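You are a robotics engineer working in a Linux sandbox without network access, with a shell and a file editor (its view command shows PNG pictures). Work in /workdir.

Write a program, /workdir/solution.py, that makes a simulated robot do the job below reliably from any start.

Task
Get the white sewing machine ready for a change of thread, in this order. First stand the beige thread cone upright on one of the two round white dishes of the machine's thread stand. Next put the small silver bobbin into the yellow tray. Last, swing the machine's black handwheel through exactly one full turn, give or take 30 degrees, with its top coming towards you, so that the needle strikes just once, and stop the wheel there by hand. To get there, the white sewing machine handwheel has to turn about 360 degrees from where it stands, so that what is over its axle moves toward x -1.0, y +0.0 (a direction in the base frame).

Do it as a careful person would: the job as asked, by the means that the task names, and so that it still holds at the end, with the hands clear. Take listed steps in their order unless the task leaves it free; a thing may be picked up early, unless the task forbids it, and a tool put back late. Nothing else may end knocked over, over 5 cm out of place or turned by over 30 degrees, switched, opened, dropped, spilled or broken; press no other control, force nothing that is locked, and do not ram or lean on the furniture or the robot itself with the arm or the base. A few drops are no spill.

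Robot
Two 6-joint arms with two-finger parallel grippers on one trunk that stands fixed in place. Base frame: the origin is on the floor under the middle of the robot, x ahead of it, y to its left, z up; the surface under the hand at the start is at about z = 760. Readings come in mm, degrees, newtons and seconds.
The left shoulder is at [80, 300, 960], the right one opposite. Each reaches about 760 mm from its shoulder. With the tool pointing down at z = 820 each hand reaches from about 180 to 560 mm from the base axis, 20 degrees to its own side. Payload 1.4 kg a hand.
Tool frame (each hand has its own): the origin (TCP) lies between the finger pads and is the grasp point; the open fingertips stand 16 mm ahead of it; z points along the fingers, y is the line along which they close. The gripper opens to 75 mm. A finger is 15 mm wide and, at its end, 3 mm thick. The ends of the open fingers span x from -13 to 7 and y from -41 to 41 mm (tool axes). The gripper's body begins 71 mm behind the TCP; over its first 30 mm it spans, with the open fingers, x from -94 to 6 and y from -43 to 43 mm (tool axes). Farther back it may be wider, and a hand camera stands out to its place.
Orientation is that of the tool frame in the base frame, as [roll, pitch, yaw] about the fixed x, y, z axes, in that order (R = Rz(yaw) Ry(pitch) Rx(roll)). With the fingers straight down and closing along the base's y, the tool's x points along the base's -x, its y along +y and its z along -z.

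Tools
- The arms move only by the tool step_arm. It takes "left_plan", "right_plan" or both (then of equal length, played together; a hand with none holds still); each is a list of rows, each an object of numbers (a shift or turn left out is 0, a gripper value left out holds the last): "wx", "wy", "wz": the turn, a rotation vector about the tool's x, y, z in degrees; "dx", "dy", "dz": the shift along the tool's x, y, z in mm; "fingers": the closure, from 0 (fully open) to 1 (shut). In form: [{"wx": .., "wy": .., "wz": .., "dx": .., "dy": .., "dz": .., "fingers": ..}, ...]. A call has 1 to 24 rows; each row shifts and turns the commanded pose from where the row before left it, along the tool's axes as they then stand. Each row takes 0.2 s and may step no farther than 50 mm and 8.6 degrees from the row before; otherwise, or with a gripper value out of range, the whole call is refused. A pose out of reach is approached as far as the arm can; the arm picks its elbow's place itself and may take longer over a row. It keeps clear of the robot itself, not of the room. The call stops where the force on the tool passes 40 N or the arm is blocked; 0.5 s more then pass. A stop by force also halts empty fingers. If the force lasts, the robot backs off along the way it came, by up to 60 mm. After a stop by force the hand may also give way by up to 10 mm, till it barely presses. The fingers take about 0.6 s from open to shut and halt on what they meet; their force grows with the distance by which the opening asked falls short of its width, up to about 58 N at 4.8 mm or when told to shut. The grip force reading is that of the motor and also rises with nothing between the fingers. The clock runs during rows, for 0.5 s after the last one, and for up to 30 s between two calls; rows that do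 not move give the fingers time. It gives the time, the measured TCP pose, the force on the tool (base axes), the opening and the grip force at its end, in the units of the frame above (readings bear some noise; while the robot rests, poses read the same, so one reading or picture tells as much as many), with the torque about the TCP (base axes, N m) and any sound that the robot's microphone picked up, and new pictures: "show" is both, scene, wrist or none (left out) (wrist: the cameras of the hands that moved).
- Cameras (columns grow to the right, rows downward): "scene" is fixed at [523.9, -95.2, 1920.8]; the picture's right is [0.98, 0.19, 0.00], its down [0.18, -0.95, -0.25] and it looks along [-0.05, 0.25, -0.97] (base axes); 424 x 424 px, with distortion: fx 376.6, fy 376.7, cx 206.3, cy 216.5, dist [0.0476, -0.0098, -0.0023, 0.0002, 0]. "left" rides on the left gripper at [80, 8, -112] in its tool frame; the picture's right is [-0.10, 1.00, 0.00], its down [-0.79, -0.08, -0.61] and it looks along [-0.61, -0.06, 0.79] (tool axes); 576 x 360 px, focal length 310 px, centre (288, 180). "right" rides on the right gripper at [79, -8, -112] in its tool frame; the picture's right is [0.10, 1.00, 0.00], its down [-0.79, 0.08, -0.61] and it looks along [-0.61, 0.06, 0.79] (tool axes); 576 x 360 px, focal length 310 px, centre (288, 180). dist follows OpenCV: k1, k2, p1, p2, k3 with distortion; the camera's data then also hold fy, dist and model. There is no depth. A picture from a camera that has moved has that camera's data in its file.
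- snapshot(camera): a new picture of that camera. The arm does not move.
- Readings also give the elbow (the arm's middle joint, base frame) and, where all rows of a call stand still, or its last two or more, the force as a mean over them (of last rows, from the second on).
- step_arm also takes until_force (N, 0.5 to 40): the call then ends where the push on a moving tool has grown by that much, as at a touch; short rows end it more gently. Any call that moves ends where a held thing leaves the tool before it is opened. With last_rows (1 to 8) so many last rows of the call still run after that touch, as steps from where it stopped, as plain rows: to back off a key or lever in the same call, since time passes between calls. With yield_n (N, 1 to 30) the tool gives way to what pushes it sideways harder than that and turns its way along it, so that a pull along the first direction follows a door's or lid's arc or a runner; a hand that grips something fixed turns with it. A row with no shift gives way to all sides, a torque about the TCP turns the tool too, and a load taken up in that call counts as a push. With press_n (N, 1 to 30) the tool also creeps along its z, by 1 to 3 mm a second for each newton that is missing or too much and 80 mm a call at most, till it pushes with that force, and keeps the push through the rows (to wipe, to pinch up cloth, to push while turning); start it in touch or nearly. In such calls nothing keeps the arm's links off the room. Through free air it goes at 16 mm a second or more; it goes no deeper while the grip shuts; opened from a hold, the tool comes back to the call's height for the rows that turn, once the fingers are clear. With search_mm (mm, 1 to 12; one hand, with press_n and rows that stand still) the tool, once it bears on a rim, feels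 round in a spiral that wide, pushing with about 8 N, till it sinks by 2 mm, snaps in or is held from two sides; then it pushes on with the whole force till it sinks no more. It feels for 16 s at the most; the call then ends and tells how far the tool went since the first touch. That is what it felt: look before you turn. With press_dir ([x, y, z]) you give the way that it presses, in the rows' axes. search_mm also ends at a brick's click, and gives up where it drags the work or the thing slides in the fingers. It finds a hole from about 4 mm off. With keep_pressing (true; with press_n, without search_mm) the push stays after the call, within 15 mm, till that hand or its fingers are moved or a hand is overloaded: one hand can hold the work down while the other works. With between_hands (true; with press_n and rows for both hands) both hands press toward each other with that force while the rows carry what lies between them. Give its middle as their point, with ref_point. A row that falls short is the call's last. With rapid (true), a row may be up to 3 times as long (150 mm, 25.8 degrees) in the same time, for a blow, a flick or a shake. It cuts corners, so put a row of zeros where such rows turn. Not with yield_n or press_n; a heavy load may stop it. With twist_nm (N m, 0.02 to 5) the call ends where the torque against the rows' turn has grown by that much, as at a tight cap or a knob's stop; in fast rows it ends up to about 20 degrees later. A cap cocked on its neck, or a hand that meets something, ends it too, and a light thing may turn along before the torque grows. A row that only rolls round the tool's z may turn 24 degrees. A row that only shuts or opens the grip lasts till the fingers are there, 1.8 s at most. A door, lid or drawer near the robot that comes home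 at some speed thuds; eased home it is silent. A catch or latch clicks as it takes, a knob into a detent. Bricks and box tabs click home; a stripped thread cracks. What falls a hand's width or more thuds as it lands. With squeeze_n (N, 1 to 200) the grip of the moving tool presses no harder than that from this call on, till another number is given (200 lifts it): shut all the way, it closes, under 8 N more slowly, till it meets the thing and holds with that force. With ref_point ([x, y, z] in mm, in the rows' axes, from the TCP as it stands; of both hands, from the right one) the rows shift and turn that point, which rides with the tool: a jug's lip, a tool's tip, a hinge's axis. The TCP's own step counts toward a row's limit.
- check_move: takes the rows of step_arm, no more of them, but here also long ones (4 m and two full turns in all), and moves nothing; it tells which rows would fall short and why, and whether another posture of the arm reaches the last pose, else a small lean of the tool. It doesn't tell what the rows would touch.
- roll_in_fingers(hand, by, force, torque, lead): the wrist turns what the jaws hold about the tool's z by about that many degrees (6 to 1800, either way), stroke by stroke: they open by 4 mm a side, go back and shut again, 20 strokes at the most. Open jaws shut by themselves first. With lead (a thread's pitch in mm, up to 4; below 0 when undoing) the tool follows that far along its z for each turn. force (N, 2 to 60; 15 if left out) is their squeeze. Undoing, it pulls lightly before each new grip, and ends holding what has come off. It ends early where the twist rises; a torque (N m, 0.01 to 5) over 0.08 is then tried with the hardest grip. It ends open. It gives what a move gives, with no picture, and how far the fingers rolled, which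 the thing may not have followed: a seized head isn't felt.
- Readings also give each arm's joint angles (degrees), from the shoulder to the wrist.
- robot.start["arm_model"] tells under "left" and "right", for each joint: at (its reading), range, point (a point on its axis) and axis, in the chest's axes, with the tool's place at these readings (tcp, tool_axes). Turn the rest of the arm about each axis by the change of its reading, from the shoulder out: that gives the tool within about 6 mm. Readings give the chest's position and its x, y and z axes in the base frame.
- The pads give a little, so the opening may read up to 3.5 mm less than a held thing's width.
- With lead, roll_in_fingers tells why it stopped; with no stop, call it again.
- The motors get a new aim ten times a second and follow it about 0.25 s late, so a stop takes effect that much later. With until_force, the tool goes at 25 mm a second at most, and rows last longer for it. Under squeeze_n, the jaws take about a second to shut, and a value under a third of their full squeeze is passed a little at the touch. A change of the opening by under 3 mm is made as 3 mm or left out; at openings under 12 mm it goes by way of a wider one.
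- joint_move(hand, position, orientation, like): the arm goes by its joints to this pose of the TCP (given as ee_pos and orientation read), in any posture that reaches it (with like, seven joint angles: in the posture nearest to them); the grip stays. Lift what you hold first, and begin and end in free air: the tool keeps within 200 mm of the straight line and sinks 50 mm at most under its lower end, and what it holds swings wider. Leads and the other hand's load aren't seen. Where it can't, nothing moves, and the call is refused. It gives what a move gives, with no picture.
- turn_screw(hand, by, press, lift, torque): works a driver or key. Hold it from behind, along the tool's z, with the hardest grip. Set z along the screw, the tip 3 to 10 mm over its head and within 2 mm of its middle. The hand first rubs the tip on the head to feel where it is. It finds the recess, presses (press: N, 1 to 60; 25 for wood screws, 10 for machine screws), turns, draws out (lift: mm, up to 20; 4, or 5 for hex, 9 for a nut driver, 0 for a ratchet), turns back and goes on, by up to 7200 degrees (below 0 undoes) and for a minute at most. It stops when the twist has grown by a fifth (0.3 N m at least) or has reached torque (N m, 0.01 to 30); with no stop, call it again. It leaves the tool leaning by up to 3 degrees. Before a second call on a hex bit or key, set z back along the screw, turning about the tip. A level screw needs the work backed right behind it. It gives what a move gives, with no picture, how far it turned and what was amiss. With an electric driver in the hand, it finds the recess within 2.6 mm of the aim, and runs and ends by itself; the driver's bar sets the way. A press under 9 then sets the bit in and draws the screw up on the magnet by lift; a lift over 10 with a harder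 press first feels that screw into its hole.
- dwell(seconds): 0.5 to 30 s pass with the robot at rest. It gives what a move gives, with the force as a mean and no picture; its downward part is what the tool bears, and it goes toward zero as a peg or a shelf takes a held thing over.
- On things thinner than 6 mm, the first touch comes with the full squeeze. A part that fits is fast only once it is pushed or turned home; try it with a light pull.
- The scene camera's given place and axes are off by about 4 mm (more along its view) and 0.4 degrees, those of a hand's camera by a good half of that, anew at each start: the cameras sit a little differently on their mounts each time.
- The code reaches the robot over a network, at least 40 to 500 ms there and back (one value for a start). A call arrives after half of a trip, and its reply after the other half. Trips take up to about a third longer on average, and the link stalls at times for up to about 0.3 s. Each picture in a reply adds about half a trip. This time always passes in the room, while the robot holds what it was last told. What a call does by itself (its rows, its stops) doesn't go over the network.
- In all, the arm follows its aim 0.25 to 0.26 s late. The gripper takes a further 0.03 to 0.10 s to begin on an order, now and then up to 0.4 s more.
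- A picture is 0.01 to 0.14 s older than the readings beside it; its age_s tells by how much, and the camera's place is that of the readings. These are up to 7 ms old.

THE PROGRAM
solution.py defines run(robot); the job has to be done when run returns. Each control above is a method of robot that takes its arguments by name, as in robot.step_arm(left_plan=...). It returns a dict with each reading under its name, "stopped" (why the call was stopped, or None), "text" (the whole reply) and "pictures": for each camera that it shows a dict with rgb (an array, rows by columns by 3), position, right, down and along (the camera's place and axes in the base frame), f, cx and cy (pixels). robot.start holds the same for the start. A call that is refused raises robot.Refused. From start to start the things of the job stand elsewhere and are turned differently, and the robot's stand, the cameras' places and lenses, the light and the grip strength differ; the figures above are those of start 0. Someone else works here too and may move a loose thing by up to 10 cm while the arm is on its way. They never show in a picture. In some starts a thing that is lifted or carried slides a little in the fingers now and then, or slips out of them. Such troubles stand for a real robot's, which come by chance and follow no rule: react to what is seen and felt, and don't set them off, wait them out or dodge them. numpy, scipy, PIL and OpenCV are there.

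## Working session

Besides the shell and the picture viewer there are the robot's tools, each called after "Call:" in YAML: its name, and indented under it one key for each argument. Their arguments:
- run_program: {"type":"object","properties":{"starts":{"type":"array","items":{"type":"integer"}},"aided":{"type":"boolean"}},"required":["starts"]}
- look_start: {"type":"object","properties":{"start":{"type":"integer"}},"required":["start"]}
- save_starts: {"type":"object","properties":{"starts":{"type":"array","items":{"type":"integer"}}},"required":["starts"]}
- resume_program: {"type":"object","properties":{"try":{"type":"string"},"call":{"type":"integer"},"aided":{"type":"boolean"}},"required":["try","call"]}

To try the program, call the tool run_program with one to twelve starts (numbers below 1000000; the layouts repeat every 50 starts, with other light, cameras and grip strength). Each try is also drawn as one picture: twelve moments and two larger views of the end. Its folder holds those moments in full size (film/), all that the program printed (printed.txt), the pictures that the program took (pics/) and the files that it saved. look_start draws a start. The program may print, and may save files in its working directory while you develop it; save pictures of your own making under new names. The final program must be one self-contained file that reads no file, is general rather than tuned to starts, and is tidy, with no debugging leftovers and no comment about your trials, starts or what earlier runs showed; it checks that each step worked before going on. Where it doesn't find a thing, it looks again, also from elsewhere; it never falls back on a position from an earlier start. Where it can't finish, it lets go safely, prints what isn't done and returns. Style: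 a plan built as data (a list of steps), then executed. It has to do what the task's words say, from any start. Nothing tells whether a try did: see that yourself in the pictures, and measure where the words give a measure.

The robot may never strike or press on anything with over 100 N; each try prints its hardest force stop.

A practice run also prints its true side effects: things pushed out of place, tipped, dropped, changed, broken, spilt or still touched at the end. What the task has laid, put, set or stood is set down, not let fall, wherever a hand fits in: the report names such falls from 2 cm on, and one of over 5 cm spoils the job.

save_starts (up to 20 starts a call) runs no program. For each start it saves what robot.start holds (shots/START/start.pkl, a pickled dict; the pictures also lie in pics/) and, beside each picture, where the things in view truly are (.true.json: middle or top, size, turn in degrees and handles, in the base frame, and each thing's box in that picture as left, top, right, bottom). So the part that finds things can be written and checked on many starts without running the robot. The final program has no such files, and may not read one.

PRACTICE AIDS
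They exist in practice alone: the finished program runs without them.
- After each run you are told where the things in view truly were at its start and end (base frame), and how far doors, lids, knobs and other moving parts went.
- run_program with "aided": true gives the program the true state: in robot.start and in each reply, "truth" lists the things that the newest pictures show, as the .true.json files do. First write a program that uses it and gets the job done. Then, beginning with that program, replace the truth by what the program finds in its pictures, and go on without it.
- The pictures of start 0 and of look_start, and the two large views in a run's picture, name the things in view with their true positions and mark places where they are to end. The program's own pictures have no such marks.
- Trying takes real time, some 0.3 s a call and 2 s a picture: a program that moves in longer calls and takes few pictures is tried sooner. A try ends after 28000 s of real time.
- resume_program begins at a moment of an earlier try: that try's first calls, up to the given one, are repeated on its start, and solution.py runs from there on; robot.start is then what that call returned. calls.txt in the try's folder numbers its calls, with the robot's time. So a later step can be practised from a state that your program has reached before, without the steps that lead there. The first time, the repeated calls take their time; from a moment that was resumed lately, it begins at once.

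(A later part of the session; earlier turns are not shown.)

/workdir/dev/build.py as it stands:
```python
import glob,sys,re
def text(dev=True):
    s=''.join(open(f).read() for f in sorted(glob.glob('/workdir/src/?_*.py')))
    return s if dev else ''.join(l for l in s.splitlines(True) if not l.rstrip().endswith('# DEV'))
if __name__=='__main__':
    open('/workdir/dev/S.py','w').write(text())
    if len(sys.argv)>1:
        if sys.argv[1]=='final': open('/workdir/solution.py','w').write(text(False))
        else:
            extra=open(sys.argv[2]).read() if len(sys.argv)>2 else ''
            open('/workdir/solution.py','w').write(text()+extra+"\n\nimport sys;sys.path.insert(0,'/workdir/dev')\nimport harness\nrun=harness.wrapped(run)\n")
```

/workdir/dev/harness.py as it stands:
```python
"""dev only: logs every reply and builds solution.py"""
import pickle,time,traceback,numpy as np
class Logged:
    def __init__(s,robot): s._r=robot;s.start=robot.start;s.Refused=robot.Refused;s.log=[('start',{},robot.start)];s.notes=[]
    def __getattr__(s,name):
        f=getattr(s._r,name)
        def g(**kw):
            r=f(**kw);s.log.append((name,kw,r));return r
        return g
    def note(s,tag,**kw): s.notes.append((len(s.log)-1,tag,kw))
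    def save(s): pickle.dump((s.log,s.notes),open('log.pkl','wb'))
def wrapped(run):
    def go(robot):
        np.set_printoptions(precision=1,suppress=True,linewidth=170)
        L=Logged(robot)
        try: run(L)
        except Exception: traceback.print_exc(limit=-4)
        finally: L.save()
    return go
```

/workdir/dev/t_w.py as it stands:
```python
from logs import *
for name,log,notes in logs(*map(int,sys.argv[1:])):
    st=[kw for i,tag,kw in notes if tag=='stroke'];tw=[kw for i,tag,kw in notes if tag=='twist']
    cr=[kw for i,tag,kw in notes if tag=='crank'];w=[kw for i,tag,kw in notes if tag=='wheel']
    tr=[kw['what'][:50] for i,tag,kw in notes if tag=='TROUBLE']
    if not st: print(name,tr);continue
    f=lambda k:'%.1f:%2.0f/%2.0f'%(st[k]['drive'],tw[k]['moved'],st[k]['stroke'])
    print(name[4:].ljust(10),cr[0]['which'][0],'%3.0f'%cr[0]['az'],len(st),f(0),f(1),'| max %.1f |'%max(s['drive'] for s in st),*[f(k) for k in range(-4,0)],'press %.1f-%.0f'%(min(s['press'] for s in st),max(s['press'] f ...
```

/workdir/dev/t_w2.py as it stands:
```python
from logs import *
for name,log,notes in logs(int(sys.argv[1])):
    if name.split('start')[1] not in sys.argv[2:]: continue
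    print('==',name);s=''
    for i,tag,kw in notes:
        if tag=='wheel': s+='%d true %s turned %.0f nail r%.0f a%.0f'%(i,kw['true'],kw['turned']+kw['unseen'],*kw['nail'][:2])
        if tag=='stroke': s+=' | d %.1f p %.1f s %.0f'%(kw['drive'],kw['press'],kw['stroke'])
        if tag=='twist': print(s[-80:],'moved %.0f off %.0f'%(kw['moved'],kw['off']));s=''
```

Call:
run_program:
  starts: [392,403,425,441,442,492,400,416,408,449,415,401]
  aided: true

```text
start 392: the program ran to its end; ended at 84 s after 54 calls; force stops 0; side effects: none; picture: runs/068_start392/film.png
truly, at the start (base frame, mm): thread cone middle [568.0, 187.0, 853.0], turned 109.0 degrees; white sewing machine thread stand top [765.0, 80.0, 966.0], turned -90.0 degrees; bobbin middle [380.0, 166.0, 785.0], turned -50.0 degrees; finished tray top [327.0, 414.0, 783.0], turned 79.0 degrees; white sewing machine handwheel middle [535.0, 251.0, 1005.0], turned to -0.0 degrees (shut 0.0, open 360.0); oil can middle [500.0, -300.0, 853.0], turned 130.0 degrees; thread cone middle [380.0, -170.0, 845.0], turned 177.0 degrees; parts tray middle [327.0, 414.0, 789.0], turned 79.0 degrees; white sewing machine reverse lever middle [457.0, 348.0, 855.0], turned to 0.0 degrees (shut 0.0, open 30.0); white sewing machine stitch dial middle [465.0, 335.0, 930.0], turned to 90.0 degrees (shut 0.0, open 180.0); notepad middle [420.0, -440.0, 764.0], turned 100.0 degrees; seam tape roll middle [550.0, -180.0, 766.0], turned 90.0 degrees; white sewing machine table power switch middle [275.0, 170.0, 685.0], turned to 0.0 degrees (shut 0.0, open 90.0); thread cone middle [680.0, -320.0, 833.0], turned -179.0 degrees; thread cone middle [700.0, -200.0, 833.0], turned 27.0 degrees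; white sewing machine bobbin cover middle [535.0, 553.0, 799.0], slid to 0.0 (shut 0.0, open 70.0)
truly, at the end (base frame, mm): thread cone middle [568.0, 187.0, 853.0], turned 109.0 degrees; white sewing machine thread stand top [765.0, 80.0, 966.0], turned -90.0 degrees; bobbin middle [380.0, 166.0, 785.0], turned -50.0 degrees; finished tray top [327.0, 414.0, 783.0], turned 79.0 degrees; white sewing machine handwheel middle [535.0, 251.0, 1005.0], turned to 348.3 degrees (shut 0.0, open 360.0); parts tray middle [327.0, 414.0, 789.0], turned 79.0 degrees; white sewing machine stitch dial middle [465.0, 335.0, 930.0], turned to 90.0 degrees (shut 0.0, open 180.0); thread cone middle [380.0, -170.0, 845.0], turned 177.0 degrees; white sewing machine reverse lever middle [457.0, 348.0, 855.0], turned to 0.0 degrees (shut 0.0, open 30.0); oil can middle [500.0, -300.0, 853.0], turned 130.0 degrees; notepad middle [420.0, -440.0, 764.0], turned 100.0 degrees; seam tape roll middle [550.0, -180.0, 766.0], turned 90.0 degrees
truly, parts that move: white sewing machine handwheel turns from 0 (shut) to 360 (open) degrees: -0 at the start, -0.1 to 348.3 on the way, 348.3 at the end; white sewing machine reverse lever turns from 0 (shut) to 30 (open) degrees: 0 at the start, 0 to 0 on the way, 0 at the end; white sewing machine stitch dial turns from 0 (shut) to 180 (open) degrees: 90 at the start, 90 to 90 on the way, 90 at the end; white sewing machine table power switch turns from 0 (shut) to 90 (open) degrees: 0 at the start, 0 to 0 on the way, 0 at the end; white sewing machine bobbin cover slides from 0 (shut) to 70 (open) mm: 0 at the start, 0 to 0 on the way, 0 at the end
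Done.

start 403: the program ran to its end; ended at 98 s after 54 calls; force stops 0; side effects: none; picture: runs/068_start403/film.png
truly, at the start (base frame, mm): thread cone middle [559.0, 17.0, 853.0], turned 39.0 degrees; white sewing machine thread stand top [765.0, 80.0, 966.0], turned -90.0 degrees; bobbin middle [373.0, 164.0, 785.0], turned -171.0 degrees; finished tray top [325.0, 267.0, 783.0], turned 90.0 degrees; white sewing machine handwheel middle [535.0, 251.0, 1005.0], turned to -0.0 degrees (shut 0.0, open 360.0); parts tray middle [325.0, 267.0, 789.0], turned 90.0 degrees; oil can middle [500.0, -300.0, 853.0], turned 130.0 degrees; thread cone middle [380.0, -170.0, 845.0], turned 177.0 degrees; white sewing machine reverse lever middle [457.0, 348.0, 855.0], turned to 0.0 degrees (shut 0.0, open 30.0); white sewing machine stitch dial middle [465.0, 335.0, 930.0], turned to 90.0 degrees (shut 0.0, open 180.0); notepad middle [420.0, -440.0, 764.0], turned 100.0 degrees; seam tape roll middle [550.0, -180.0, 766.0], turned 90.0 degrees; white sewing machine table power switch middle [275.0, 170.0, 685.0], turned to 0.0 degrees (shut 0.0, open 90.0); thread cone middle [680.0, -320.0, 833.0], turned -179.0 degrees; thread cone middle [700.0, -200.0, 833.0], turned 27.0 degrees; white sewing machine bobbin cover middle [535.0, 553.0, 799.0], slid to 0.0 (shut 0.0, open 70.0)
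truly, at the end (base frame, mm): thread cone middle [559.0, 17.0, 853.0], turned 39.0 degrees; white sewing machine thread stand top [765.0, 80.0, 966.0], turned -90.0 degrees; bobbin middle [373.0, 164.0, 785.0], turned -171.0 degrees; finished tray top [325.0, 267.0, 783.0], turned 90.0 degrees; white sewing machine handwheel middle [535.0, 251.0, 1005.0], turned to 353.1 degrees (shut 0.0, open 360.0); white sewing machine stitch dial middle [465.0, 335.0, 930.0], turned to 90.0 degrees (shut 0.0, open 180.0); thread cone middle [380.0, -170.0, 845.0], turned 177.0 degrees; white sewing machine reverse lever middle [457.0, 348.0, 855.0], turned to 0.0 degrees (shut 0.0, open 30.0); parts tray middle [325.0, 267.0, 789.0], turned 90.0 degrees; oil can middle [500.0, -300.0, 853.0], turned 130.0 degrees; notepad middle [420.0, -440.0, 764.0], turned 100.0 degrees; white sewing machine foot lifter middle [496.0, 715.0, 912.0], turned to -0.0 degrees (shut 0.0, open 60.0); seam tape roll middle [550.0, -180.0, 766.0], turned 90.0 degrees; white sewing machine table power switch middle [275.0, 170.0, 685.0], turned to 0.0 degrees (shut 0.0, open 90.0)
truly, parts that move: white sewing machine handwheel turns from 0 (shut) to 360 (open) degrees: -0 at the start, -0.3 to 353.1 on the way, 353.1 at the end; white sewing machine reverse lever turns from 0 (shut) to 30 (open) degrees: 0 at the start, 0 to 0 on the way, 0 at the end; white sewing machine stitch dial turns from 0 (shut) to 180 (open) degrees: 90 at the start, 90 to 90 on the way, 90 at the end; white sewing machine table power switch turns from 0 (shut) to 90 (open) degrees: 0 at the start, 0 to 0 on the way, 0 at the end; white sewing machine bobbin cover slides from 0 (shut) to 70 (open) mm: 0 at the start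, 0 to 0 on the way, 0 at the end; white sewing machine foot lifter turns from 0 (shut) to 60 (open) degrees: -0 at the start, -0 to -0 on the way, -0 at the end
Done.

start 425: the program ran to its end; ended at 112 s after 54 calls; force stops 0; side effects: none; picture: runs/068_start425/film.png
truly, at the start (base frame, mm): thread cone middle [644.0, 57.0, 853.0], turned -119.0 degrees; white sewing machine thread stand top [765.0, 80.0, 966.0], turned -90.0 degrees; bobbin middle [423.0, 80.0, 785.0], turned -4.0 degrees; finished tray top [328.0, 281.0, 783.0], turned 72.0 degrees; white sewing machine handwheel middle [535.0, 251.0, 1005.0], turned to -0.0 degrees (shut 0.0, open 360.0); parts tray middle [328.0, 281.0, 789.0], turned 72.0 degrees; oil can middle [500.0, -300.0, 853.0], turned 130.0 degrees; thread cone middle [380.0, -170.0, 845.0], turned 177.0 degrees; white sewing machine reverse lever middle [457.0, 348.0, 855.0], turned to 0.0 degrees (shut 0.0, open 30.0); white sewing machine stitch dial middle [465.0, 335.0, 930.0], turned to 90.0 degrees (shut 0.0, open 180.0); notepad middle [420.0, -440.0, 764.0], turned 100.0 degrees; seam tape roll middle [550.0, -180.0, 766.0], turned 90.0 degrees; white sewing machine table power switch middle [275.0, 170.0, 685.0], turned to 0.0 degrees (shut 0.0, open 90.0); thread cone middle [680.0, -320.0, 833.0], turned -179.0 degrees; thread cone middle [700.0, -200.0, 833.0], turned 27.0 degrees; white sewing machine bobbin cover middle [535.0, 553.0, 799.0], slid to 0.0 (shut 0.0, open 70.0)
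truly, at the end (base frame, mm): thread cone middle [644.0, 57.0, 853.0], turned -119.0 degrees; white sewing machine thread stand top [765.0, 80.0, 966.0], turned -90.0 degrees; bobbin middle [423.0, 80.0, 785.0], turned -4.0 degrees; finished tray top [328.0, 281.0, 783.0], turned 72.0 degrees; white sewing machine handwheel middle [535.0, 251.0, 1005.0], turned to 351.0 degrees (shut 0.0, open 360.0); thread cone middle [380.0, -170.0, 845.0], turned 177.0 degrees; oil can middle [500.0, -300.0, 853.0], turned 130.0 degrees; notepad middle [420.0, -440.0, 764.0], turned 100.0 degrees; white sewing machine stitch dial middle [465.0, 335.0, 930.0], turned to 90.0 degrees (shut 0.0, open 180.0); parts tray middle [328.0, 281.0, 789.0], turned 72.0 degrees; white sewing machine reverse lever middle [457.0, 348.0, 855.0], turned to 0.0 degrees (shut 0.0, open 30.0); seam tape roll middle [550.0, -180.0, 766.0], turned 90.0 degrees; white sewing machine foot lifter middle [496.0, 715.0, 912.0], turned to -0.0 degrees (shut 0.0, open 60.0); white sewing machine bobbin cover middle [535.0, 553.0, 799.0], slid to 0.0 (shut 0.0, open 70.0)
truly, parts that move: white sewing machine handwheel turns from 0 (shut) to 360 (open) degrees: -0 at the start, -0 to 351 on the way, 351 at the end; white sewing machine reverse lever turns from 0 (shut) to 30 (open) degrees: 0 at the start, 0 to 0 on the way, 0 at the end; white sewing machine stitch dial turns from 0 (shut) to 180 (open) degrees: 90 at the start, 90 to 90 on the way, 90 at the end; white sewing machine table power switch turns from 0 (shut) to 90 (open) degrees: 0 at the start, 0 to 0 on the way, 0 at the end; white sewing machine bobbin cover slides from 0 (shut) to 70 (open) mm: 0 at the start, 0 to 0 on the way, 0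 at the end; white sewing machine foot lifter turns from 0 (shut) to 60 (open) degrees: -0 at the start, -0 to -0 on the way, -0 at the end
Done.

start 441: the program ran to its end; ended at 91 s after 54 calls; force stops 0; side effects: none; picture: runs/068_start441/film.png
truly, at the start (base frame, mm): thread cone middle [552.0, 174.0, 853.0], turned -117.0 degrees; white sewing machine thread stand top [765.0, 80.0, 966.0], turned -90.0 degrees; bobbin middle [326.0, 7.0, 785.0], turned 143.0 degrees; finished tray top [377.0, 186.0, 783.0], turned 12.0 degrees; white sewing machine handwheel middle [535.0, 251.0, 1005.0], turned to -0.0 degrees (shut 0.0, open 360.0); oil can middle [500.0, -300.0, 853.0], turned 130.0 degrees; thread cone middle [380.0, -170.0, 845.0], turned 177.0 degrees; white sewing machine reverse lever middle [457.0, 348.0, 855.0], turned to 0.0 degrees (shut 0.0, open 30.0); parts tray middle [377.0, 186.0, 789.0], turned 12.0 degrees; white sewing machine stitch dial middle [465.0, 335.0, 930.0], turned to 90.0 degrees (shut 0.0, open 180.0); notepad middle [420.0, -440.0, 764.0], turned 100.0 degrees; seam tape roll middle [550.0, -180.0, 766.0], turned 90.0 degrees; white sewing machine table power switch middle [275.0, 170.0, 685.0], turned to 0.0 degrees (shut 0.0, open 90.0); thread cone middle [680.0, -320.0, 833.0], turned -179.0 degrees; thread cone middle [700.0, -200.0, 833.0], turned 27.0 degrees; white sewing machine bobbin cover middle [535.0, 553.0, 799.0], slid to 0.0 (shut 0.0, open 70.0)
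truly, at the end (base frame, mm): thread cone middle [552.0, 174.0, 853.0], turned -117.0 degrees; white sewing machine thread stand top [765.0, 80.0, 966.0], turned -90.0 degrees; bobbin middle [326.0, 7.0, 785.0], turned 143.0 degrees; finished tray top [377.0, 186.0, 783.0], turned 12.0 degrees; white sewing machine handwheel middle [535.0, 251.0, 1005.0], turned to 353.2 degrees (shut 0.0, open 360.0); white sewing machine stitch dial middle [465.0, 335.0, 930.0], turned to 90.0 degrees (shut 0.0, open 180.0); thread cone middle [380.0, -170.0, 845.0], turned 177.0 degrees; white sewing machine reverse lever middle [457.0, 348.0, 855.0], turned to 0.0 degrees (shut 0.0, open 30.0); oil can middle [500.0, -300.0, 853.0], turned 130.0 degrees; notepad middle [420.0, -440.0, 764.0], turned 100.0 degrees; parts tray middle [377.0, 186.0, 789.0], turned 12.0 degrees; white sewing machine foot lifter middle [496.0, 715.0, 912.0], turned to -0.0 degrees (shut 0.0, open 60.0); seam tape roll middle [550.0, -180.0, 766.0], turned 90.0 degrees
truly, parts that move: white sewing machine handwheel turns from 0 (shut) to 360 (open) degrees: -0 at the start, -0 to 353.2 on the way, 353.2 at the end; white sewing machine reverse lever turns from 0 (shut) to 30 (open) degrees: 0 at the start, 0 to 0 on the way, 0 at the end; white sewing machine stitch dial turns from 0 (shut) to 180 (open) degrees: 90 at the start, 90 to 90 on the way, 90 at the end; white sewing machine table power switch turns from 0 (shut) to 90 (open) degrees: 0 at the start, 0 to 0 on the way, 0 at the end; white sewing machine bobbin cover slides from 0 (shut) to 70 (open) mm: 0 at the start, 0 to 0 on the way, 0 at the end; white sewing machine foot lifter turns from 0 (shut) to 60 (open) degrees: -0 at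 the start, -0 to -0 on the way, -0 at the end
Done.

start 442: the program ran to its end; ended at 80 s after 52 calls; force stops 0; side effects: none; picture: runs/068_start442/film.png
truly, at the start (base frame, mm): thread cone middle [568.0, 187.0, 853.0], turned 109.0 degrees; white sewing machine thread stand top [765.0, 80.0, 966.0], turned -90.0 degrees; bobbin middle [380.0, 166.0, 785.0], turned -50.0 degrees; finished tray top [327.0, 414.0, 783.0], turned 79.0 degrees; white sewing machine handwheel middle [535.0, 251.0, 1005.0], turned to -0.0 degrees (shut 0.0, open 360.0); oil can middle [500.0, -300.0, 853.0], turned 130.0 degrees; thread cone middle [380.0, -170.0, 845.0], turned 177.0 degrees; parts tray middle [327.0, 414.0, 789.0], turned 79.0 degrees; white sewing machine reverse lever middle [457.0, 348.0, 855.0], turned to 0.0 degrees (shut 0.0, open 30.0); notepad middle [420.0, -440.0, 764.0], turned 100.0 degrees; seam tape roll middle [550.0, -180.0, 766.0], turned 90.0 degrees; white sewing machine table power switch middle [275.0, 170.0, 685.0], turned to 0.0 degrees (shut 0.0, open 90.0); thread cone middle [680.0, -320.0, 833.0], turned -179.0 degrees; thread cone middle [700.0, -200.0, 833.0], turned 27.0 degrees; white sewing machine bobbin cover middle [535.0, 553.0, 799.0], slid to 0.0 (shut 0.0, open 70.0); tape measure middle [700.0, -490.0, 793.0], turned 120.0 degrees
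truly, at the end (base frame, mm): thread cone middle [568.0, 187.0, 853.0], turned 109.0 degrees; white sewing machine thread stand top [765.0, 80.0, 966.0], turned -90.0 degrees; bobbin middle [380.0, 166.0, 785.0], turned -50.0 degrees; finished tray top [327.0, 414.0, 783.0], turned 79.0 degrees; white sewing machine handwheel middle [535.0, 251.0, 1005.0], turned to 350.3 degrees (shut 0.0, open 360.0); white sewing machine stitch dial middle [465.0, 335.0, 930.0], turned to 90.0 degrees (shut 0.0, open 180.0); parts tray middle [327.0, 414.0, 789.0], turned 79.0 degrees; thread cone middle [380.0, -170.0, 845.0], turned 177.0 degrees; oil can middle [500.0, -300.0, 853.0], turned 130.0 degrees; notepad middle [420.0, -440.0, 764.0], turned 100.0 degrees; white sewing machine bobbin cover middle [535.0, 553.0, 799.0], slid to 0.0 (shut 0.0, open 70.0); seam tape roll middle [550.0, -180.0, 766.0], turned 90.0 degrees
truly, parts that move: white sewing machine handwheel turns from 0 (shut) to 360 (open) degrees: -0 at the start, -0.3 to 350.3 on the way, 350.3 at the end; white sewing machine reverse lever turns from 0 (shut) to 30 (open) degrees: 0 at the start, 0 to 0 on the way, 0 at the end; white sewing machine table power switch turns from 0 (shut) to 90 (open) degrees: 0 at the start, 0 to 0 on the way, 0 at the end; white sewing machine bobbin cover slides from 0 (shut) to 70 (open) mm: 0 at the start, 0 to 0 on the way, 0 at the end; white sewing machine stitch dial turns from 0 (shut) to 180 (open) degrees: 90 at the start, 90 to 90 on the way, 90 at the end
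Done.

start 492: the program ran to its end; ended at 96 s after 54 calls; force stops 0; side effects: none; picture: runs/068_start492/film.png
truly, at the start (base frame, mm): thread cone middle [568.0, 187.0, 853.0], turned 109.0 degrees; white sewing machine thread stand top [765.0, 80.0, 966.0], turned -90.0 degrees; bobbin middle [380.0, 166.0, 785.0], turned -50.0 degrees; finished tray top [327.0, 414.0, 783.0], turned 79.0 degrees; white sewing machine handwheel middle [535.0, 251.0, 1005.0], turned to -0.0 degrees (shut 0.0, open 360.0); oil can middle [500.0, -300.0, 853.0], turned 130.0 degrees; thread cone middle [380.0, -170.0, 845.0], turned 177.0 degrees; parts tray middle [327.0, 414.0, 789.0], turned 79.0 degrees; white sewing machine reverse lever middle [457.0, 348.0, 855.0], turned to 0.0 degrees (shut 0.0, open 30.0); white sewing machine stitch dial middle [465.0, 335.0, 930.0], turned to 90.0 degrees (shut 0.0, open 180.0); notepad middle [420.0, -440.0, 764.0], turned 100.0 degrees; seam tape roll middle [550.0, -180.0, 766.0], turned 90.0 degrees; white sewing machine table power switch middle [275.0, 170.0, 685.0], turned to 0.0 degrees (shut 0.0, open 90.0); thread cone middle [680.0, -320.0, 833.0], turned -179.0 degrees; thread cone middle [700.0, -200.0, 833.0], turned 27.0 degrees; white sewing machine bobbin cover middle [535.0, 553.0, 799.0], slid to 0.0 (shut 0.0, open 70.0)
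truly, at the end (base frame, mm): thread cone middle [568.0, 187.0, 853.0], turned 109.0 degrees; white sewing machine thread stand top [765.0, 80.0, 966.0], turned -90.0 degrees; bobbin middle [380.0, 166.0, 785.0], turned -50.0 degrees; finished tray top [327.0, 414.0, 783.0], turned 79.0 degrees; white sewing machine handwheel middle [535.0, 251.0, 1005.0], turned to 348.4 degrees (shut 0.0, open 360.0); parts tray middle [327.0, 414.0, 789.0], turned 79.0 degrees; white sewing machine stitch dial middle [465.0, 335.0, 930.0], turned to 90.0 degrees (shut 0.0, open 180.0); thread cone middle [380.0, -170.0, 845.0], turned 177.0 degrees; white sewing machine reverse lever middle [457.0, 348.0, 855.0], turned to 0.0 degrees (shut 0.0, open 30.0); oil can middle [500.0, -300.0, 853.0], turned 130.0 degrees; notepad middle [420.0, -440.0, 764.0], turned 100.0 degrees; seam tape roll middle [550.0, -180.0, 766.0], turned 90.0 degrees; white sewing machine foot lifter middle [496.0, 715.0, 912.0], turned to -0.0 degrees (shut 0.0, open 60.0)
truly, parts that move: white sewing machine handwheel turns from 0 (shut) to 360 (open) degrees: -0 at the start, -0.1 to 348.4 on the way, 348.4 at the end; white sewing machine reverse lever turns from 0 (shut) to 30 (open) degrees: 0 at the start, 0 to 0 on the way, 0 at the end; white sewing machine stitch dial turns from 0 (shut) to 180 (open) degrees: 90 at the start, 90 to 90 on the way, 90 at the end; white sewing machine table power switch turns from 0 (shut) to 90 (open) degrees: 0 at the start, 0 to 0 on the way, 0 at the end; white sewing machine bobbin cover slides from 0 (shut) to 70 (open) mm: 0 at the start, 0 to 0 on the way, 0 at the end; white sewing machine foot lifter turns from 0 (shut) to 60 (open) degrees: -0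 at the start, -0 to -0 on the way, -0 at the end
Done.

start 400: the program ran to its end; ended at 99 s after 52 calls; force stops 0; side effects: none; picture: runs/068_start400/film.png
truly, at the start (base frame, mm): thread cone middle [620.0, 99.0, 853.0], turned -20.0 degrees; white sewing machine thread stand top [765.0, 180.0, 966.0], turned -90.0 degrees; bobbin middle [325.0, 120.0, 785.0], turned 125.0 degrees; finished tray top [356.0, 254.0, 783.0], turned 63.0 degrees; white sewing machine handwheel middle [535.0, 351.0, 1005.0], turned to -0.0 degrees (shut 0.0, open 360.0); parts tray middle [356.0, 254.0, 789.0], turned 63.0 degrees; notepad middle [420.0, -340.0, 764.0], turned 100.0 degrees; white sewing machine stitch dial middle [465.0, 435.0, 930.0], turned to 90.0 degrees (shut 0.0, open 180.0); oil can middle [500.0, -200.0, 853.0], turned 130.0 degrees; white sewing machine reverse lever middle [457.0, 448.0, 855.0], turned to 0.0 degrees (shut 0.0, open 30.0); thread cone middle [380.0, -70.0, 845.0], turned 177.0 degrees; seam tape roll middle [550.0, -80.0, 766.0], turned 90.0 degrees; thread cone middle [680.0, -220.0, 833.0], turned -179.0 degrees; thread cone middle [700.0, -100.0, 833.0], turned 27.0 degrees; cardboard core middle [560.0, -580.0, 660.0], turned 90.0 degrees; needle box middle [820.0, -290.0, 855.0], turned 104.0 degrees
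truly, at the end (base frame, mm): thread cone middle [620.0, 99.0, 853.0], turned -20.0 degrees; white sewing machine thread stand top [765.0, 180.0, 966.0], turned -90.0 degrees; bobbin middle [325.0, 120.0, 785.0], turned 125.0 degrees; finished tray top [356.0, 254.0, 783.0], turned 63.0 degrees; white sewing machine handwheel middle [535.0, 351.0, 1005.0], turned to 352.0 degrees (shut 0.0, open 360.0); white sewing machine stitch dial middle [465.0, 435.0, 930.0], turned to 90.0 degrees (shut 0.0, open 180.0); parts tray middle [356.0, 254.0, 789.0], turned 63.0 degrees; white sewing machine reverse lever middle [457.0, 448.0, 855.0], turned to 0.0 degrees (shut 0.0, open 30.0); notepad middle [420.0, -340.0, 764.0], turned 100.0 degrees; oil can middle [500.0, -200.0, 853.0], turned 130.0 degrees; thread cone middle [380.0, -70.0, 845.0], turned 177.0 degrees
truly, parts that move: white sewing machine handwheel turns from 0 (shut) to 360 (open) degrees: -0 at the start, -0.4 to 352 on the way, 352 at the end; white sewing machine stitch dial turns from 0 (shut) to 180 (open) degrees: 90 at the start, 90 to 90 on the way, 90 at the end; white sewing machine reverse lever turns from 0 (shut) to 30 (open) degrees: 0 at the start, 0 to 0 on the way, 0 at the end
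Done.

start 416: the program ran to its end; ended at 92 s after 54 calls; force stops 0; side effects: none; picture: runs/068_start416/film.png
truly, at the start (base frame, mm): thread cone middle [542.0, 197.0, 853.0], turned -10.0 degrees; white sewing machine thread stand top [765.0, 180.0, 966.0], turned -90.0 degrees; bobbin middle [290.0, 135.0, 785.0], turned 68.0 degrees; finished tray top [330.0, 467.0, 783.0], turned 109.0 degrees; white sewing machine handwheel middle [535.0, 351.0, 1005.0], turned to -0.0 degrees (shut 0.0, open 360.0); notepad middle [420.0, -340.0, 764.0], turned 100.0 degrees; white sewing machine stitch dial middle [465.0, 435.0, 930.0], turned to 90.0 degrees (shut 0.0, open 180.0); white sewing machine reverse lever middle [457.0, 448.0, 855.0], turned to 0.0 degrees (shut 0.0, open 30.0); oil can middle [500.0, -200.0, 853.0], turned 130.0 degrees; parts tray middle [330.0, 467.0, 789.0], turned 109.0 degrees; thread cone middle [380.0, -70.0, 845.0], turned 177.0 degrees; seam tape roll middle [550.0, -80.0, 766.0], turned 90.0 degrees; thread cone middle [680.0, -220.0, 833.0], turned -179.0 degrees; tape measure middle [700.0, -390.0, 793.0], turned 120.0 degrees; thread cone middle [700.0, -100.0, 833.0], turned 27.0 degrees; cardboard core middle [560.0, -580.0, 660.0], turned 90.0 degrees
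truly, at the end (base frame, mm): thread cone middle [542.0, 197.0, 853.0], turned -10.0 degrees; white sewing machine thread stand top [765.0, 180.0, 966.0], turned -90.0 degrees; bobbin middle [290.0, 135.0, 785.0], turned 68.0 degrees; finished tray top [330.0, 467.0, 783.0], turned 109.0 degrees; white sewing machine handwheel middle [535.0, 351.0, 1005.0], turned to 358.1 degrees (shut 0.0, open 360.0); white sewing machine stitch dial middle [465.0, 435.0, 930.0], turned to 90.0 degrees (shut 0.0, open 180.0); parts tray middle [330.0, 467.0, 789.0], turned 109.0 degrees; white sewing machine reverse lever middle [457.0, 448.0, 855.0], turned to 0.0 degrees (shut 0.0, open 30.0); notepad middle [420.0, -340.0, 764.0], turned 100.0 degrees; oil can middle [500.0, -200.0, 853.0], turned 130.0 degrees; thread cone middle [380.0, -70.0, 845.0], turned 177.0 degrees
truly, parts that move: white sewing machine handwheel turns from 0 (shut) to 360 (open) degrees: -0 at the start, -0 to 358.1 on the way, 358.1 at the end; white sewing machine stitch dial turns from 0 (shut) to 180 (open) degrees: 90 at the start, 90 to 90 on the way, 90 at the end; white sewing machine reverse lever turns from 0 (shut) to 30 (open) degrees: 0 at the start, 0 to 0 on the way, 0 at the end
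Done.

start 408: the program ran to its end; ended at 83 s after 53 calls; force stops 0; side effects: none; picture: runs/068_start408/film.png
truly, at the start (base frame, mm): thread cone middle [636.0, -85.0, 853.0], turned -117.0 degrees; white sewing machine thread stand top [739.0, -343.0, 966.0], turned -135.0 degrees; bobbin middle [542.0, -103.0, 785.0], turned -1.0 degrees; finished tray top [630.0, 168.0, 783.0], turned -152.0 degrees; white sewing machine handwheel middle [697.0, -60.0, 1005.0], turned to -0.0 degrees (shut 0.0, open 360.0); thread cone middle [290.0, -247.0, 845.0], turned 132.0 degrees; seam tape roll middle [403.0, -375.0, 766.0], turned 45.0 degrees; oil can middle [283.0, -425.0, 853.0], turned 85.0 degrees; thread cone middle [495.0, -495.0, 833.0], turned -18.0 degrees; cross screwdriver middle [569.0, -449.0, 772.0], turned 135.0 degrees; thread cone middle [396.0, -566.0, 833.0], turned 136.0 degrees; parts tray middle [630.0, 168.0, 789.0], turned -152.0 degrees; white sewing machine table power switch middle [456.0, 67.0, 685.0], turned to 0.0 degrees (shut 0.0, open 90.0); notepad middle [127.0, -467.0, 764.0], turned 55.0 degrees; thread cone middle [615.0, -615.0, 845.0], turned 172.0 degrees; white sewing machine reverse lever middle [711.0, 64.0, 855.0], turned to 0.0 degrees (shut 0.0, open 30.0)
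truly, at the end (base frame, mm): thread cone middle [636.0, -85.0, 853.0], turned -117.0 degrees; white sewing machine thread stand top [739.0, -343.0, 966.0], turned -135.0 degrees; bobbin middle [542.0, -103.0, 785.0], turned -1.0 degrees; finished tray top [630.0, 168.0, 783.0], turned -152.0 degrees; white sewing machine handwheel middle [697.0, -60.0, 1005.0], turned to 354.8 degrees (shut 0.0, open 360.0); thread cone middle [290.0, -247.0, 845.0], turned 132.0 degrees; oil can middle [283.0, -425.0, 853.0], turned 85.0 degrees; seam tape roll middle [403.0, -375.0, 766.0], turned 45.0 degrees; notepad middle [127.0, -467.0, 764.0], turned 55.0 degrees; thread cone middle [396.0, -566.0, 833.0], turned 136.0 degrees; thread cone middle [495.0, -495.0, 833.0], turned -18.0 degrees; cross screwdriver middle [569.0, -449.0, 772.0], turned 135.0 degrees; tape measure middle [290.0, -700.0, 793.0], turned 75.0 degrees
truly, parts that move: white sewing machine handwheel turns from 0 (shut) to 360 (open) degrees: -0 at the start, -0 to 354.8 on the way, 354.8 at the end; white sewing machine table power switch turns from 0 (shut) to 90 (open) degrees: 0 at the start, 0 to 0 on the way, 0 at the end; white sewing machine reverse lever turns from 0 (shut) to 30 (open) degrees: 0 at the start, 0 to 0 on the way, 0 at the end; white sewing machine stitch dial turns from 0 (shut) to 180 (open) degrees: 90 at the start, 90 to 90 on the way, 90 at the end; white sewing machine bobbin cover slides from 0 (shut) to 70 (open) mm: 0 at the start, 0 to 0 on the way, 0 at the end
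Done.

start 449: the program ran to its end; ended at 85 s after 52 calls; force stops 0; side effects: none; picture: runs/068_start449/film.png
truly, at the start (base frame, mm): thread cone middle [507.0, -545.0, 853.0], turned -69.0 degrees; white sewing machine thread stand top [380.0, -765.0, 966.0], turned -180.0 degrees; bobbin middle [413.0, -394.0, 785.0], turned -41.0 degrees; finished tray top [553.0, -350.0, 783.0], turned 1.0 degrees; white sewing machine handwheel middle [551.0, -535.0, 1005.0], turned to -0.0 degrees (shut 0.0, open 360.0); thread cone middle [100.0, -700.0, 833.0], turned -63.0 degrees; cross screwdriver middle [185.0, -720.0, 772.0], turned 90.0 degrees; seam tape roll middle [120.0, -550.0, 766.0], turned 0.0 degrees; thread cone middle [-20.0, -680.0, 833.0], turned 91.0 degrees; oil can middle [0.0, -500.0, 853.0], turned 40.0 degrees; thread cone middle [100.0, -870.0, 845.0], turned 127.0 degrees; thread cone middle [303.0, -390.0, 802.0], turned 90.0 degrees; needle box middle [-90.0, -820.0, 855.0], turned 14.0 degrees; tape measure middle [-190.0, -700.0, 793.0], turned 30.0 degrees; notepad middle [-140.0, -420.0, 764.0], turned 10.0 degrees; thread cone middle [210.0, -1060.0, 793.0], turned -150.0 degrees
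truly, at the end (base frame, mm): thread cone middle [507.0, -545.0, 853.0], turned -69.0 degrees; white sewing machine thread stand top [380.0, -765.0, 966.0], turned -180.0 degrees; bobbin middle [413.0, -394.0, 785.0], turned -41.0 degrees; finished tray top [553.0, -350.0, 783.0], turned 1.0 degrees; white sewing machine handwheel middle [551.0, -535.0, 1005.0], turned to 353.5 degrees (shut 0.0, open 360.0); thread cone middle [303.0, -390.0, 802.0], turned 90.0 degrees; oil can middle [0.0, -500.0, 853.0], turned 40.0 degrees; thread cone middle [100.0, -700.0, 833.0], turned -63.0 degrees; cross screwdriver middle [185.0, -720.0, 772.0], turned 90.0 degrees; thread cone middle [-20.0, -680.0, 833.0], turned 91.0 degrees; parts tray middle [553.0, -350.0, 789.0], turned 1.0 degrees; white sewing machine stitch dial middle [635.0, -465.0, 930.0], turned to 90.0 degrees (shut 0.0, open 180.0); white sewing machine table power switch middle [470.0, -275.0, 685.0], turned to 0.0 degrees (shut 0.0, open 90.0)
truly, parts that move: white sewing machine handwheel turns from 0 (shut) to 360 (open) degrees: -0 at the start, -0 to 353.5 on the way, 353.5 at the end; white sewing machine stitch dial turns from 0 (shut) to 180 (open) degrees: 90 at the start, 90 to 90 on the way, 90 at the end; white sewing machine table power switch turns from 0 (shut) to 90 (open) degrees: 0 at the start, 0 to 0 on the way, 0 at the end; white sewing machine reverse lever turns from 0 (shut) to 30 (open) degrees: 0 at the start, 0 to 0 on the way, 0 at the end; white sewing machine bobbin cover slides from 0 (shut) to 70 (open) mm: 0 at the start, 0 to 0 on the way, 0 at the end
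Done.

start 415: the program ran to its end; ended at 91 s after 58 calls; force stops 0; side effects: none; picture: runs/068_start415/film.png
truly, at the start (base frame, mm): thread cone middle [437.0, -217.0, 853.0], turned 150.0 degrees; white sewing machine thread stand top [715.0, -270.0, 966.0], turned -90.0 degrees; bobbin middle [341.0, -212.0, 785.0], turned 144.0 degrees; finished tray top [281.0, -65.0, 783.0], turned -115.0 degrees; white sewing machine handwheel middle [485.0, -99.0, 1005.0], turned to -0.0 degrees (shut 0.0, open 360.0); white sewing machine foot lifter middle [446.0, 365.0, 912.0], turned to -0.0 degrees (shut 0.0, open 60.0); white sewing machine presser foot middle [493.0, 310.0, 831.0], slid to -0.0 (shut 0.0, open 18.0); thread cone middle [330.0, -520.0, 845.0], turned 177.0 degrees; seam tape roll middle [500.0, -530.0, 766.0], turned 90.0 degrees; parts tray middle [281.0, -65.0, 789.0], turned -115.0 degrees; white sewing machine stitch dial middle [415.0, -15.0, 930.0], turned to 90.0 degrees (shut 0.0, open 180.0); white sewing machine reverse lever middle [407.0, -2.0, 855.0], turned to 0.0 degrees (shut 0.0, open 30.0); oil can middle [450.0, -650.0, 853.0], turned 130.0 degrees; cross screwdriver middle [670.0, -465.0, 772.0], turned -180.0 degrees; thread cone middle [650.0, -550.0, 833.0], turned 27.0 degrees; thread cone middle [630.0, -670.0, 833.0], turned -179.0 degrees
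truly, at the end (base frame, mm): thread cone middle [437.0, -217.0, 853.0], turned 150.0 degrees; white sewing machine thread stand top [715.0, -270.0, 966.0], turned -90.0 degrees; bobbin middle [341.0, -212.0, 785.0], turned 144.0 degrees; finished tray top [281.0, -65.0, 783.0], turned -115.0 degrees; white sewing machine handwheel middle [485.0, -99.0, 1005.0], turned to 353.5 degrees (shut 0.0, open 360.0); white sewing machine foot lifter middle [446.0, 365.0, 912.0], turned to -0.0 degrees (shut 0.0, open 60.0); thread cone middle [330.0, -520.0, 845.0], turned 177.0 degrees; white sewing machine presser foot middle [493.0, 310.0, 831.0], slid to -0.0 (shut 0.0, open 18.0); oil can middle [450.0, -650.0, 853.0], turned 130.0 degrees; seam tape roll middle [500.0, -530.0, 766.0], turned 90.0 degrees; white sewing machine stitch dial middle [415.0, -15.0, 930.0], turned to 90.0 degrees (shut 0.0, open 180.0); white sewing machine reverse lever middle [407.0, -2.0, 855.0], turned to 0.0 degrees (shut 0.0, open 30.0); parts tray middle [281.0, -65.0, 789.0], turned -115.0 degrees
truly, parts that move: white sewing machine handwheel turns from 0 (shut) to 360 (open) degrees: -0 at the start, -0 to 353.5 on the way, 353.5 at the end; white sewing machine foot lifter turns from 0 (shut) to 60 (open) degrees: -0 at the start, -0 to -0 on the way, -0 at the end; white sewing machine presser foot slides from 0 (shut) to 18 (open) mm: -0 at the start, -0 to -0 on the way, -0 at the end; white sewing machine stitch dial turns from 0 (shut) to 180 (open) degrees: 90 at the start, 90 to 90 on the way, 90 at the end; white sewing machine reverse lever turns from 0 (shut) to 30 (open) degrees: 0 at the start, 0 to 0 on the way, 0 at the end
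Done.

start 401: the program ran to its end; ended at 103 s after 56 calls; force stops 0; side effects: none; picture: runs/068_start401/film.png
truly, at the start (base frame, mm): thread cone middle [484.0, -125.0, 853.0], turned 68.0 degrees; white sewing machine thread stand top [715.0, -70.0, 966.0], turned -90.0 degrees; bobbin middle [336.0, 5.0, 785.0], turned 83.0 degrees; finished tray top [277.0, 237.0, 783.0], turned -113.0 degrees; white sewing machine handwheel middle [485.0, 101.0, 1005.0], turned to -0.0 degrees (shut 0.0, open 360.0); thread cone middle [330.0, -320.0, 845.0], turned 177.0 degrees; oil can middle [450.0, -450.0, 853.0], turned 130.0 degrees; seam tape roll middle [500.0, -330.0, 766.0], turned 90.0 degrees; parts tray middle [277.0, 237.0, 789.0], turned -113.0 degrees; white sewing machine bobbin cover middle [485.0, 403.0, 799.0], slid to 0.0 (shut 0.0, open 70.0); white sewing machine reverse lever middle [407.0, 198.0, 855.0], turned to 0.0 degrees (shut 0.0, open 30.0); white sewing machine stitch dial middle [415.0, 185.0, 930.0], turned to 90.0 degrees (shut 0.0, open 180.0); white sewing machine foot lifter middle [446.0, 565.0, 912.0], turned to -0.0 degrees (shut 0.0, open 60.0); thread cone middle [650.0, -350.0, 833.0], turned 27.0 degrees; thread cone middle [630.0, -470.0, 833.0], turned -179.0 degrees; cross screwdriver middle [670.0, -265.0, 772.0], turned -180.0 degrees
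truly, at the end (base frame, mm): thread cone middle [484.0, -125.0, 853.0], turned 68.0 degrees; white sewing machine thread stand top [715.0, -70.0, 966.0], turned -90.0 degrees; bobbin middle [336.0, 5.0, 785.0], turned 83.0 degrees; finished tray top [277.0, 237.0, 783.0], turned -113.0 degrees; white sewing machine handwheel middle [485.0, 101.0, 1005.0], turned to 355.5 degrees (shut 0.0, open 360.0); thread cone middle [330.0, -320.0, 845.0], turned 177.0 degrees; white sewing machine foot lifter middle [446.0, 565.0, 912.0], turned to -0.0 degrees (shut 0.0, open 60.0); oil can middle [450.0, -450.0, 853.0], turned 130.0 degrees; parts tray middle [277.0, 237.0, 789.0], turned -113.0 degrees; white sewing machine stitch dial middle [415.0, 185.0, 930.0], turned to 90.0 degrees (shut 0.0, open 180.0); white sewing machine reverse lever middle [407.0, 198.0, 855.0], turned to 0.0 degrees (shut 0.0, open 30.0); white sewing machine bobbin cover middle [485.0, 403.0, 799.0], slid to 0.0 (shut 0.0, open 70.0); seam tape roll middle [500.0, -330.0, 766.0], turned 90.0 degrees; notepad middle [370.0, -590.0, 764.0], turned 100.0 degrees; thread cone middle [650.0, -350.0, 833.0], turned 27.0 degrees; thread cone middle [630.0, -470.0, 833.0], turned -179.0 degrees
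truly, parts that move: white sewing machine handwheel turns from 0 (shut) to 360 (open) degrees: -0 at the start, -0 to 355.5 on the way, 355.5 at the end; white sewing machine bobbin cover slides from 0 (shut) to 70 (open) mm: 0 at the start, 0 to 0 on the way, 0 at the end; white sewing machine reverse lever turns from 0 (shut) to 30 (open) degrees: 0 at the start, 0 to 0 on the way, 0 at the end; white sewing machine stitch dial turns from 0 (shut) to 180 (open) degrees: 90 at the start, 90 to 90 on the way, 90 at the end; white sewing machine foot lifter turns from 0 (shut) to 60 (open) degrees: -0 at the start, -0 to -0 on the way, -0 at the end
Done.
```

```bash
cd /workdir/dev; python t_w.py 68; python t_w2.py 68 392 425 401
```

```text
start392   l  50 16 2.3:23/25 2.4:22/25 | max 3.5 | 3.5:26/25 3.5:34/25 3.1:23/18 2.5: 7/ 7 press 9.0-11 off 58 end 348 [348.3] []
start400   l  60 16 2.3:26/25 2.3:21/25 | max 3.3 | 3.3:26/25 3.3:33/25 3.0:20/14 2.5:10/ 7 press 9.0-10 off 60 end 353 [352.0] []
start401   r  50 18 2.3:20/25 2.5:20/25 | max 3.7 | 3.7:19/24 3.7:28/16 2.9: 6/ 7 2.6: 3/ 7 press 7.8-11 off 67 end 356 [355.5] []
start403   l  50 16 2.3:21/25 2.5:23/25 | max 3.5 | 3.5:28/25 3.4:33/25 3.1:21/13 2.6:13/ 7 press 9.0-10 off 59 end 353 [353.1] []
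start408   r  90 16 2.3:14/25 2.7:18/25 | max 4.6 | 4.4:24/25 4.5:22/25 4.6:26/25 4.5:48/25 press 8.3-13 off 72 end 354 [354.8] []
start415   r  85 18 2.3:22/25 2.4:26/25 | max 2.9 | 2.5:14/12 2.5: 3/ 7 2.6: 3/ 7 2.6: 1/ 7 press 9.0-10 off 56 end 353 [353.5] []
start416   l  50 17 2.3:21/25 2.5:22/25 | max 3.5 | 3.5:25/25 3.5:32/23 3.1:11/ 9 2.7: 8/ 7 press 9.0-11 off 59 end 358 [358.1] []
start425   l  50 16 2.3:23/25 2.4:22/25 | max 3.8 | 3.8:28/25 3.7:34/25 3.3:24/18 2.9:11/ 7 press 9.0-11 off 61 end 348 [351.0] []
start441   l  50 16 2.3:21/25 2.4:20/25 | max 3.5 | 3.4:28/25 3.3:34/25 3.0:19/12 2.6: 9/ 7 press 9.0-10 off 58 end 352 [353.2] []
start442   l  50 16 2.3:23/25 2.4:21/25 | max 3.4 | 3.4:35/25 3.0:27/19 2.6:10/ 8 2.5:11/ 7 press 9.0-11 off 61 end 351 [350.3] []
start449   r  90 16 2.3:15/25 2.7:21/25 | max 4.1 | 4.0:28/25 3.9:25/25 3.9:40/25 3.3:13/ 9 press 9.0-12 off 63 end 354 [353.5] []
start492   l  50 16 2.3:24/25 2.3:23/25 | max 3.7 | 3.7:28/25 3.5:35/25 3.1:17/13 2.7:11/ 7 press 9.0-10 off 60 end 348 [348.4] []
== 068_start392
.0] turned 6 nail r38 a9814 true [-0.1] turned 8 nail r37 a94 | d 2.3 p 9.0 s 25 moved 23 off 39
16 true [21.1] turned 34 nail r38 a117 | d 2.4 p 9.0 s 25 moved 22 off 38
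18 true [42.0] turned 56 nail r39 a139 | d 2.5 p 9.0 s 25 moved 23 off 39
20 true [65.0] turned 79 nail r41 a162 | d 2.6 p 9.0 s 25 moved 21 off 41
22 true [85.8] turned 100 nail r41 a182 | d 2.8 p 9.0 s 25 moved 24 off 44
24 true [110.5] turned 124 nail r41 a206 | d 2.8 p 9.0 s 25 moved 29 off 47
26 true [140.3] turned 153 nail r40 a236 | d 2.6 p 9.0 s 25 moved 29 off 50
28 true [168.7] turned 182 nail r40 a264 | d 2.5 p 9.0 s 25 moved 16 off 55
30 true [184.2] turned 198 nail r39 a280 | d 2.8 p 9.0 s 25 moved 20 off 56
32 true [203.6] turned 218 nail r39 a301 | d 3.0 p 9.0 s 25 moved 20 off 55
34 true [222.4] turned 214 nail r38 a321 | d 3.2 p 10.0 s 25 moved 22 off 58
36 true [243.3] turned 235 nail r39 a342 | d 3.4 p 9.7 s 25 moved 21 off 55
38 true [263.5] turned 257 nail r38 a3 | d 3.5 p 9.6 s 25 moved 26 off 51
40 true [287.8] turned 281 nail r37 a29 | d 3.5 p 11.0 s 25 moved 34 off 53
42 true [319.7] turned 315 nail r37 a63 | d 3.1 p 11.0 s 18 moved 23 off 51
44 true [341.8] turned 350 nail r37 a86 | d 2.5 p 10.1 s 7 moved 7 off 46
== 068_start401
0.0] turned 0 nail r38 a8813 true [0.1] turned 0 nail r39 a84 | d 2.3 p 9.0 s 25 moved 20 off 37
15 true [18.6] turned 18 nail r40 a104 | d 2.5 p 9.2 s 25 moved 20 off 33
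17 true [38.6] turned 38 nail r40 a124 | d 2.7 p 9.2 s 25 moved 21 off 32
19 true [59.7] turned 66 nail r41 a145 | d 2.9 p 9.0 s 25 moved 22 off 36
21 true [81.2] turned 88 nail r40 a166 | d 3.0 p 9.0 s 25 moved 21 off 45
23 true [102.2] turned 108 nail r40 a187 | d 3.2 p 9.0 s 25 moved 22 off 57
25 true [122.5] turned 130 nail r38 a209 | d 3.3 p 9.0 s 25 moved 33 off 63
27 true [153.3] turned 163 nail r36 a242 | d 3.0 p 7.9 s 25 moved 26 off 66
29 true [177.0] turned 190 nail r36 a268 | d 2.9 p 7.8 s 25 moved 22 off 66
31 true [197.7] turned 212 nail r36 a291 | d 3.0 p 8.2 s 25 moved 21 off 67
33 true [217.1] turned 212 nail r36 a312 | d 3.2 p 8.7 s 25 moved 20 off 66
35 true [235.7] turned 231 nail r36 a332 | d 3.4 p 9.3 s 25 moved 20 off 67
37 true [254.5] turned 251 nail r37 a352 | d 3.6 p 9.6 s 25 moved 22 off 66
39 true [275.6] turned 274 nail r37 a14 | d 3.7 p 10.1 s 25 moved 25 off 64
41 true [299.0] turned 300 nail r38 a39 | d 3.7 p 10.6 s 24 moved 19 off 64
43 true [317.7] turned 319 nail r38 a57 | d 3.7 p 10.6 s 16 moved 28 off 54
45 true [345.9] turned 346 nail r39 a85 | d 2.9 p 10.6 s 7 moved 6 off 49
47 true [352.2] turned 352 nail r39 a92 | d 2.6 p 10.7 s 7 moved 3 off 47
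== 068_start425
0] turned 3 nail r39 a10314 true [0.4] turned 6 nail r38 a101 | d 2.3 p 9.0 s 25 moved 23 off 38
16 true [23.5] turned 33 nail r41 a124 | d 2.4 p 9.0 s 25 moved 22 off 38
18 true [46.0] turned 55 nail r44 a146 | d 2.5 p 9.0 s 25 moved 22 off 39
20 true [70.2] turned 77 nail r46 a168 | d 2.6 p 9.0 s 25 moved 21 off 41
22 true [95.1] turned 98 nail r47 a189 | d 2.8 p 9.0 s 25 moved 26 off 44
24 true [124.7] turned 123 nail r45 a214 | d 2.8 p 9.0 s 25 moved 32 off 48
26 true [160.0] turned 155 nail r42 a246 | d 2.5 p 9.0 s 25 moved 21 off 52
28 true [178.5] turned 175 nail r39 a266 | d 2.7 p 9.0 s 25 moved 16 off 56
30 true [193.9] turned 192 nail r37 a283 | d 3.0 p 9.0 s 25 moved 17 off 57
32 true [207.4] turned 193 nail r36 a299 | d 3.4 p 10.2 s 25 moved 20 off 61
34 true [224.3] turned 209 nail r35 a319 | d 3.6 p 10.3 s 25 moved 20 off 60
36 true [242.0] turned 228 nail r35 a339 | d 3.8 p 9.5 s 25 moved 24 off 53
38 true [263.4] turned 251 nail r35 a3 | d 3.8 p 9.8 s 25 moved 28 off 51
40 true [287.1] turned 276 nail r35 a31 | d 3.7 p 10.9 s 25 moved 34 off 51
42 true [317.1] turned 315 nail r37 a66 | d 3.3 p 10.6 s 18 moved 24 off 47
44 true [338.7] turned 342 nail r39 a90 | d 2.9 p 10.3 s 7 moved 11 off 45
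```

```bash
cd /workdir; python dev/build.py final; cp solution.py dev/final_069.py; rm -rf dev/src_v9; cp -r src dev/src_v9; wc -l solution.py; grep -n -i -E "DEV|truth|\.note\(|open\(|pickle|harness|trial|__import__" solution.py; python -m pyflakes solution.py 2>&1 | head; awk 'length>130' solution.py | wc -l
```

```text
1826 solution.py
python3.13: No module named pyflakes
0
```

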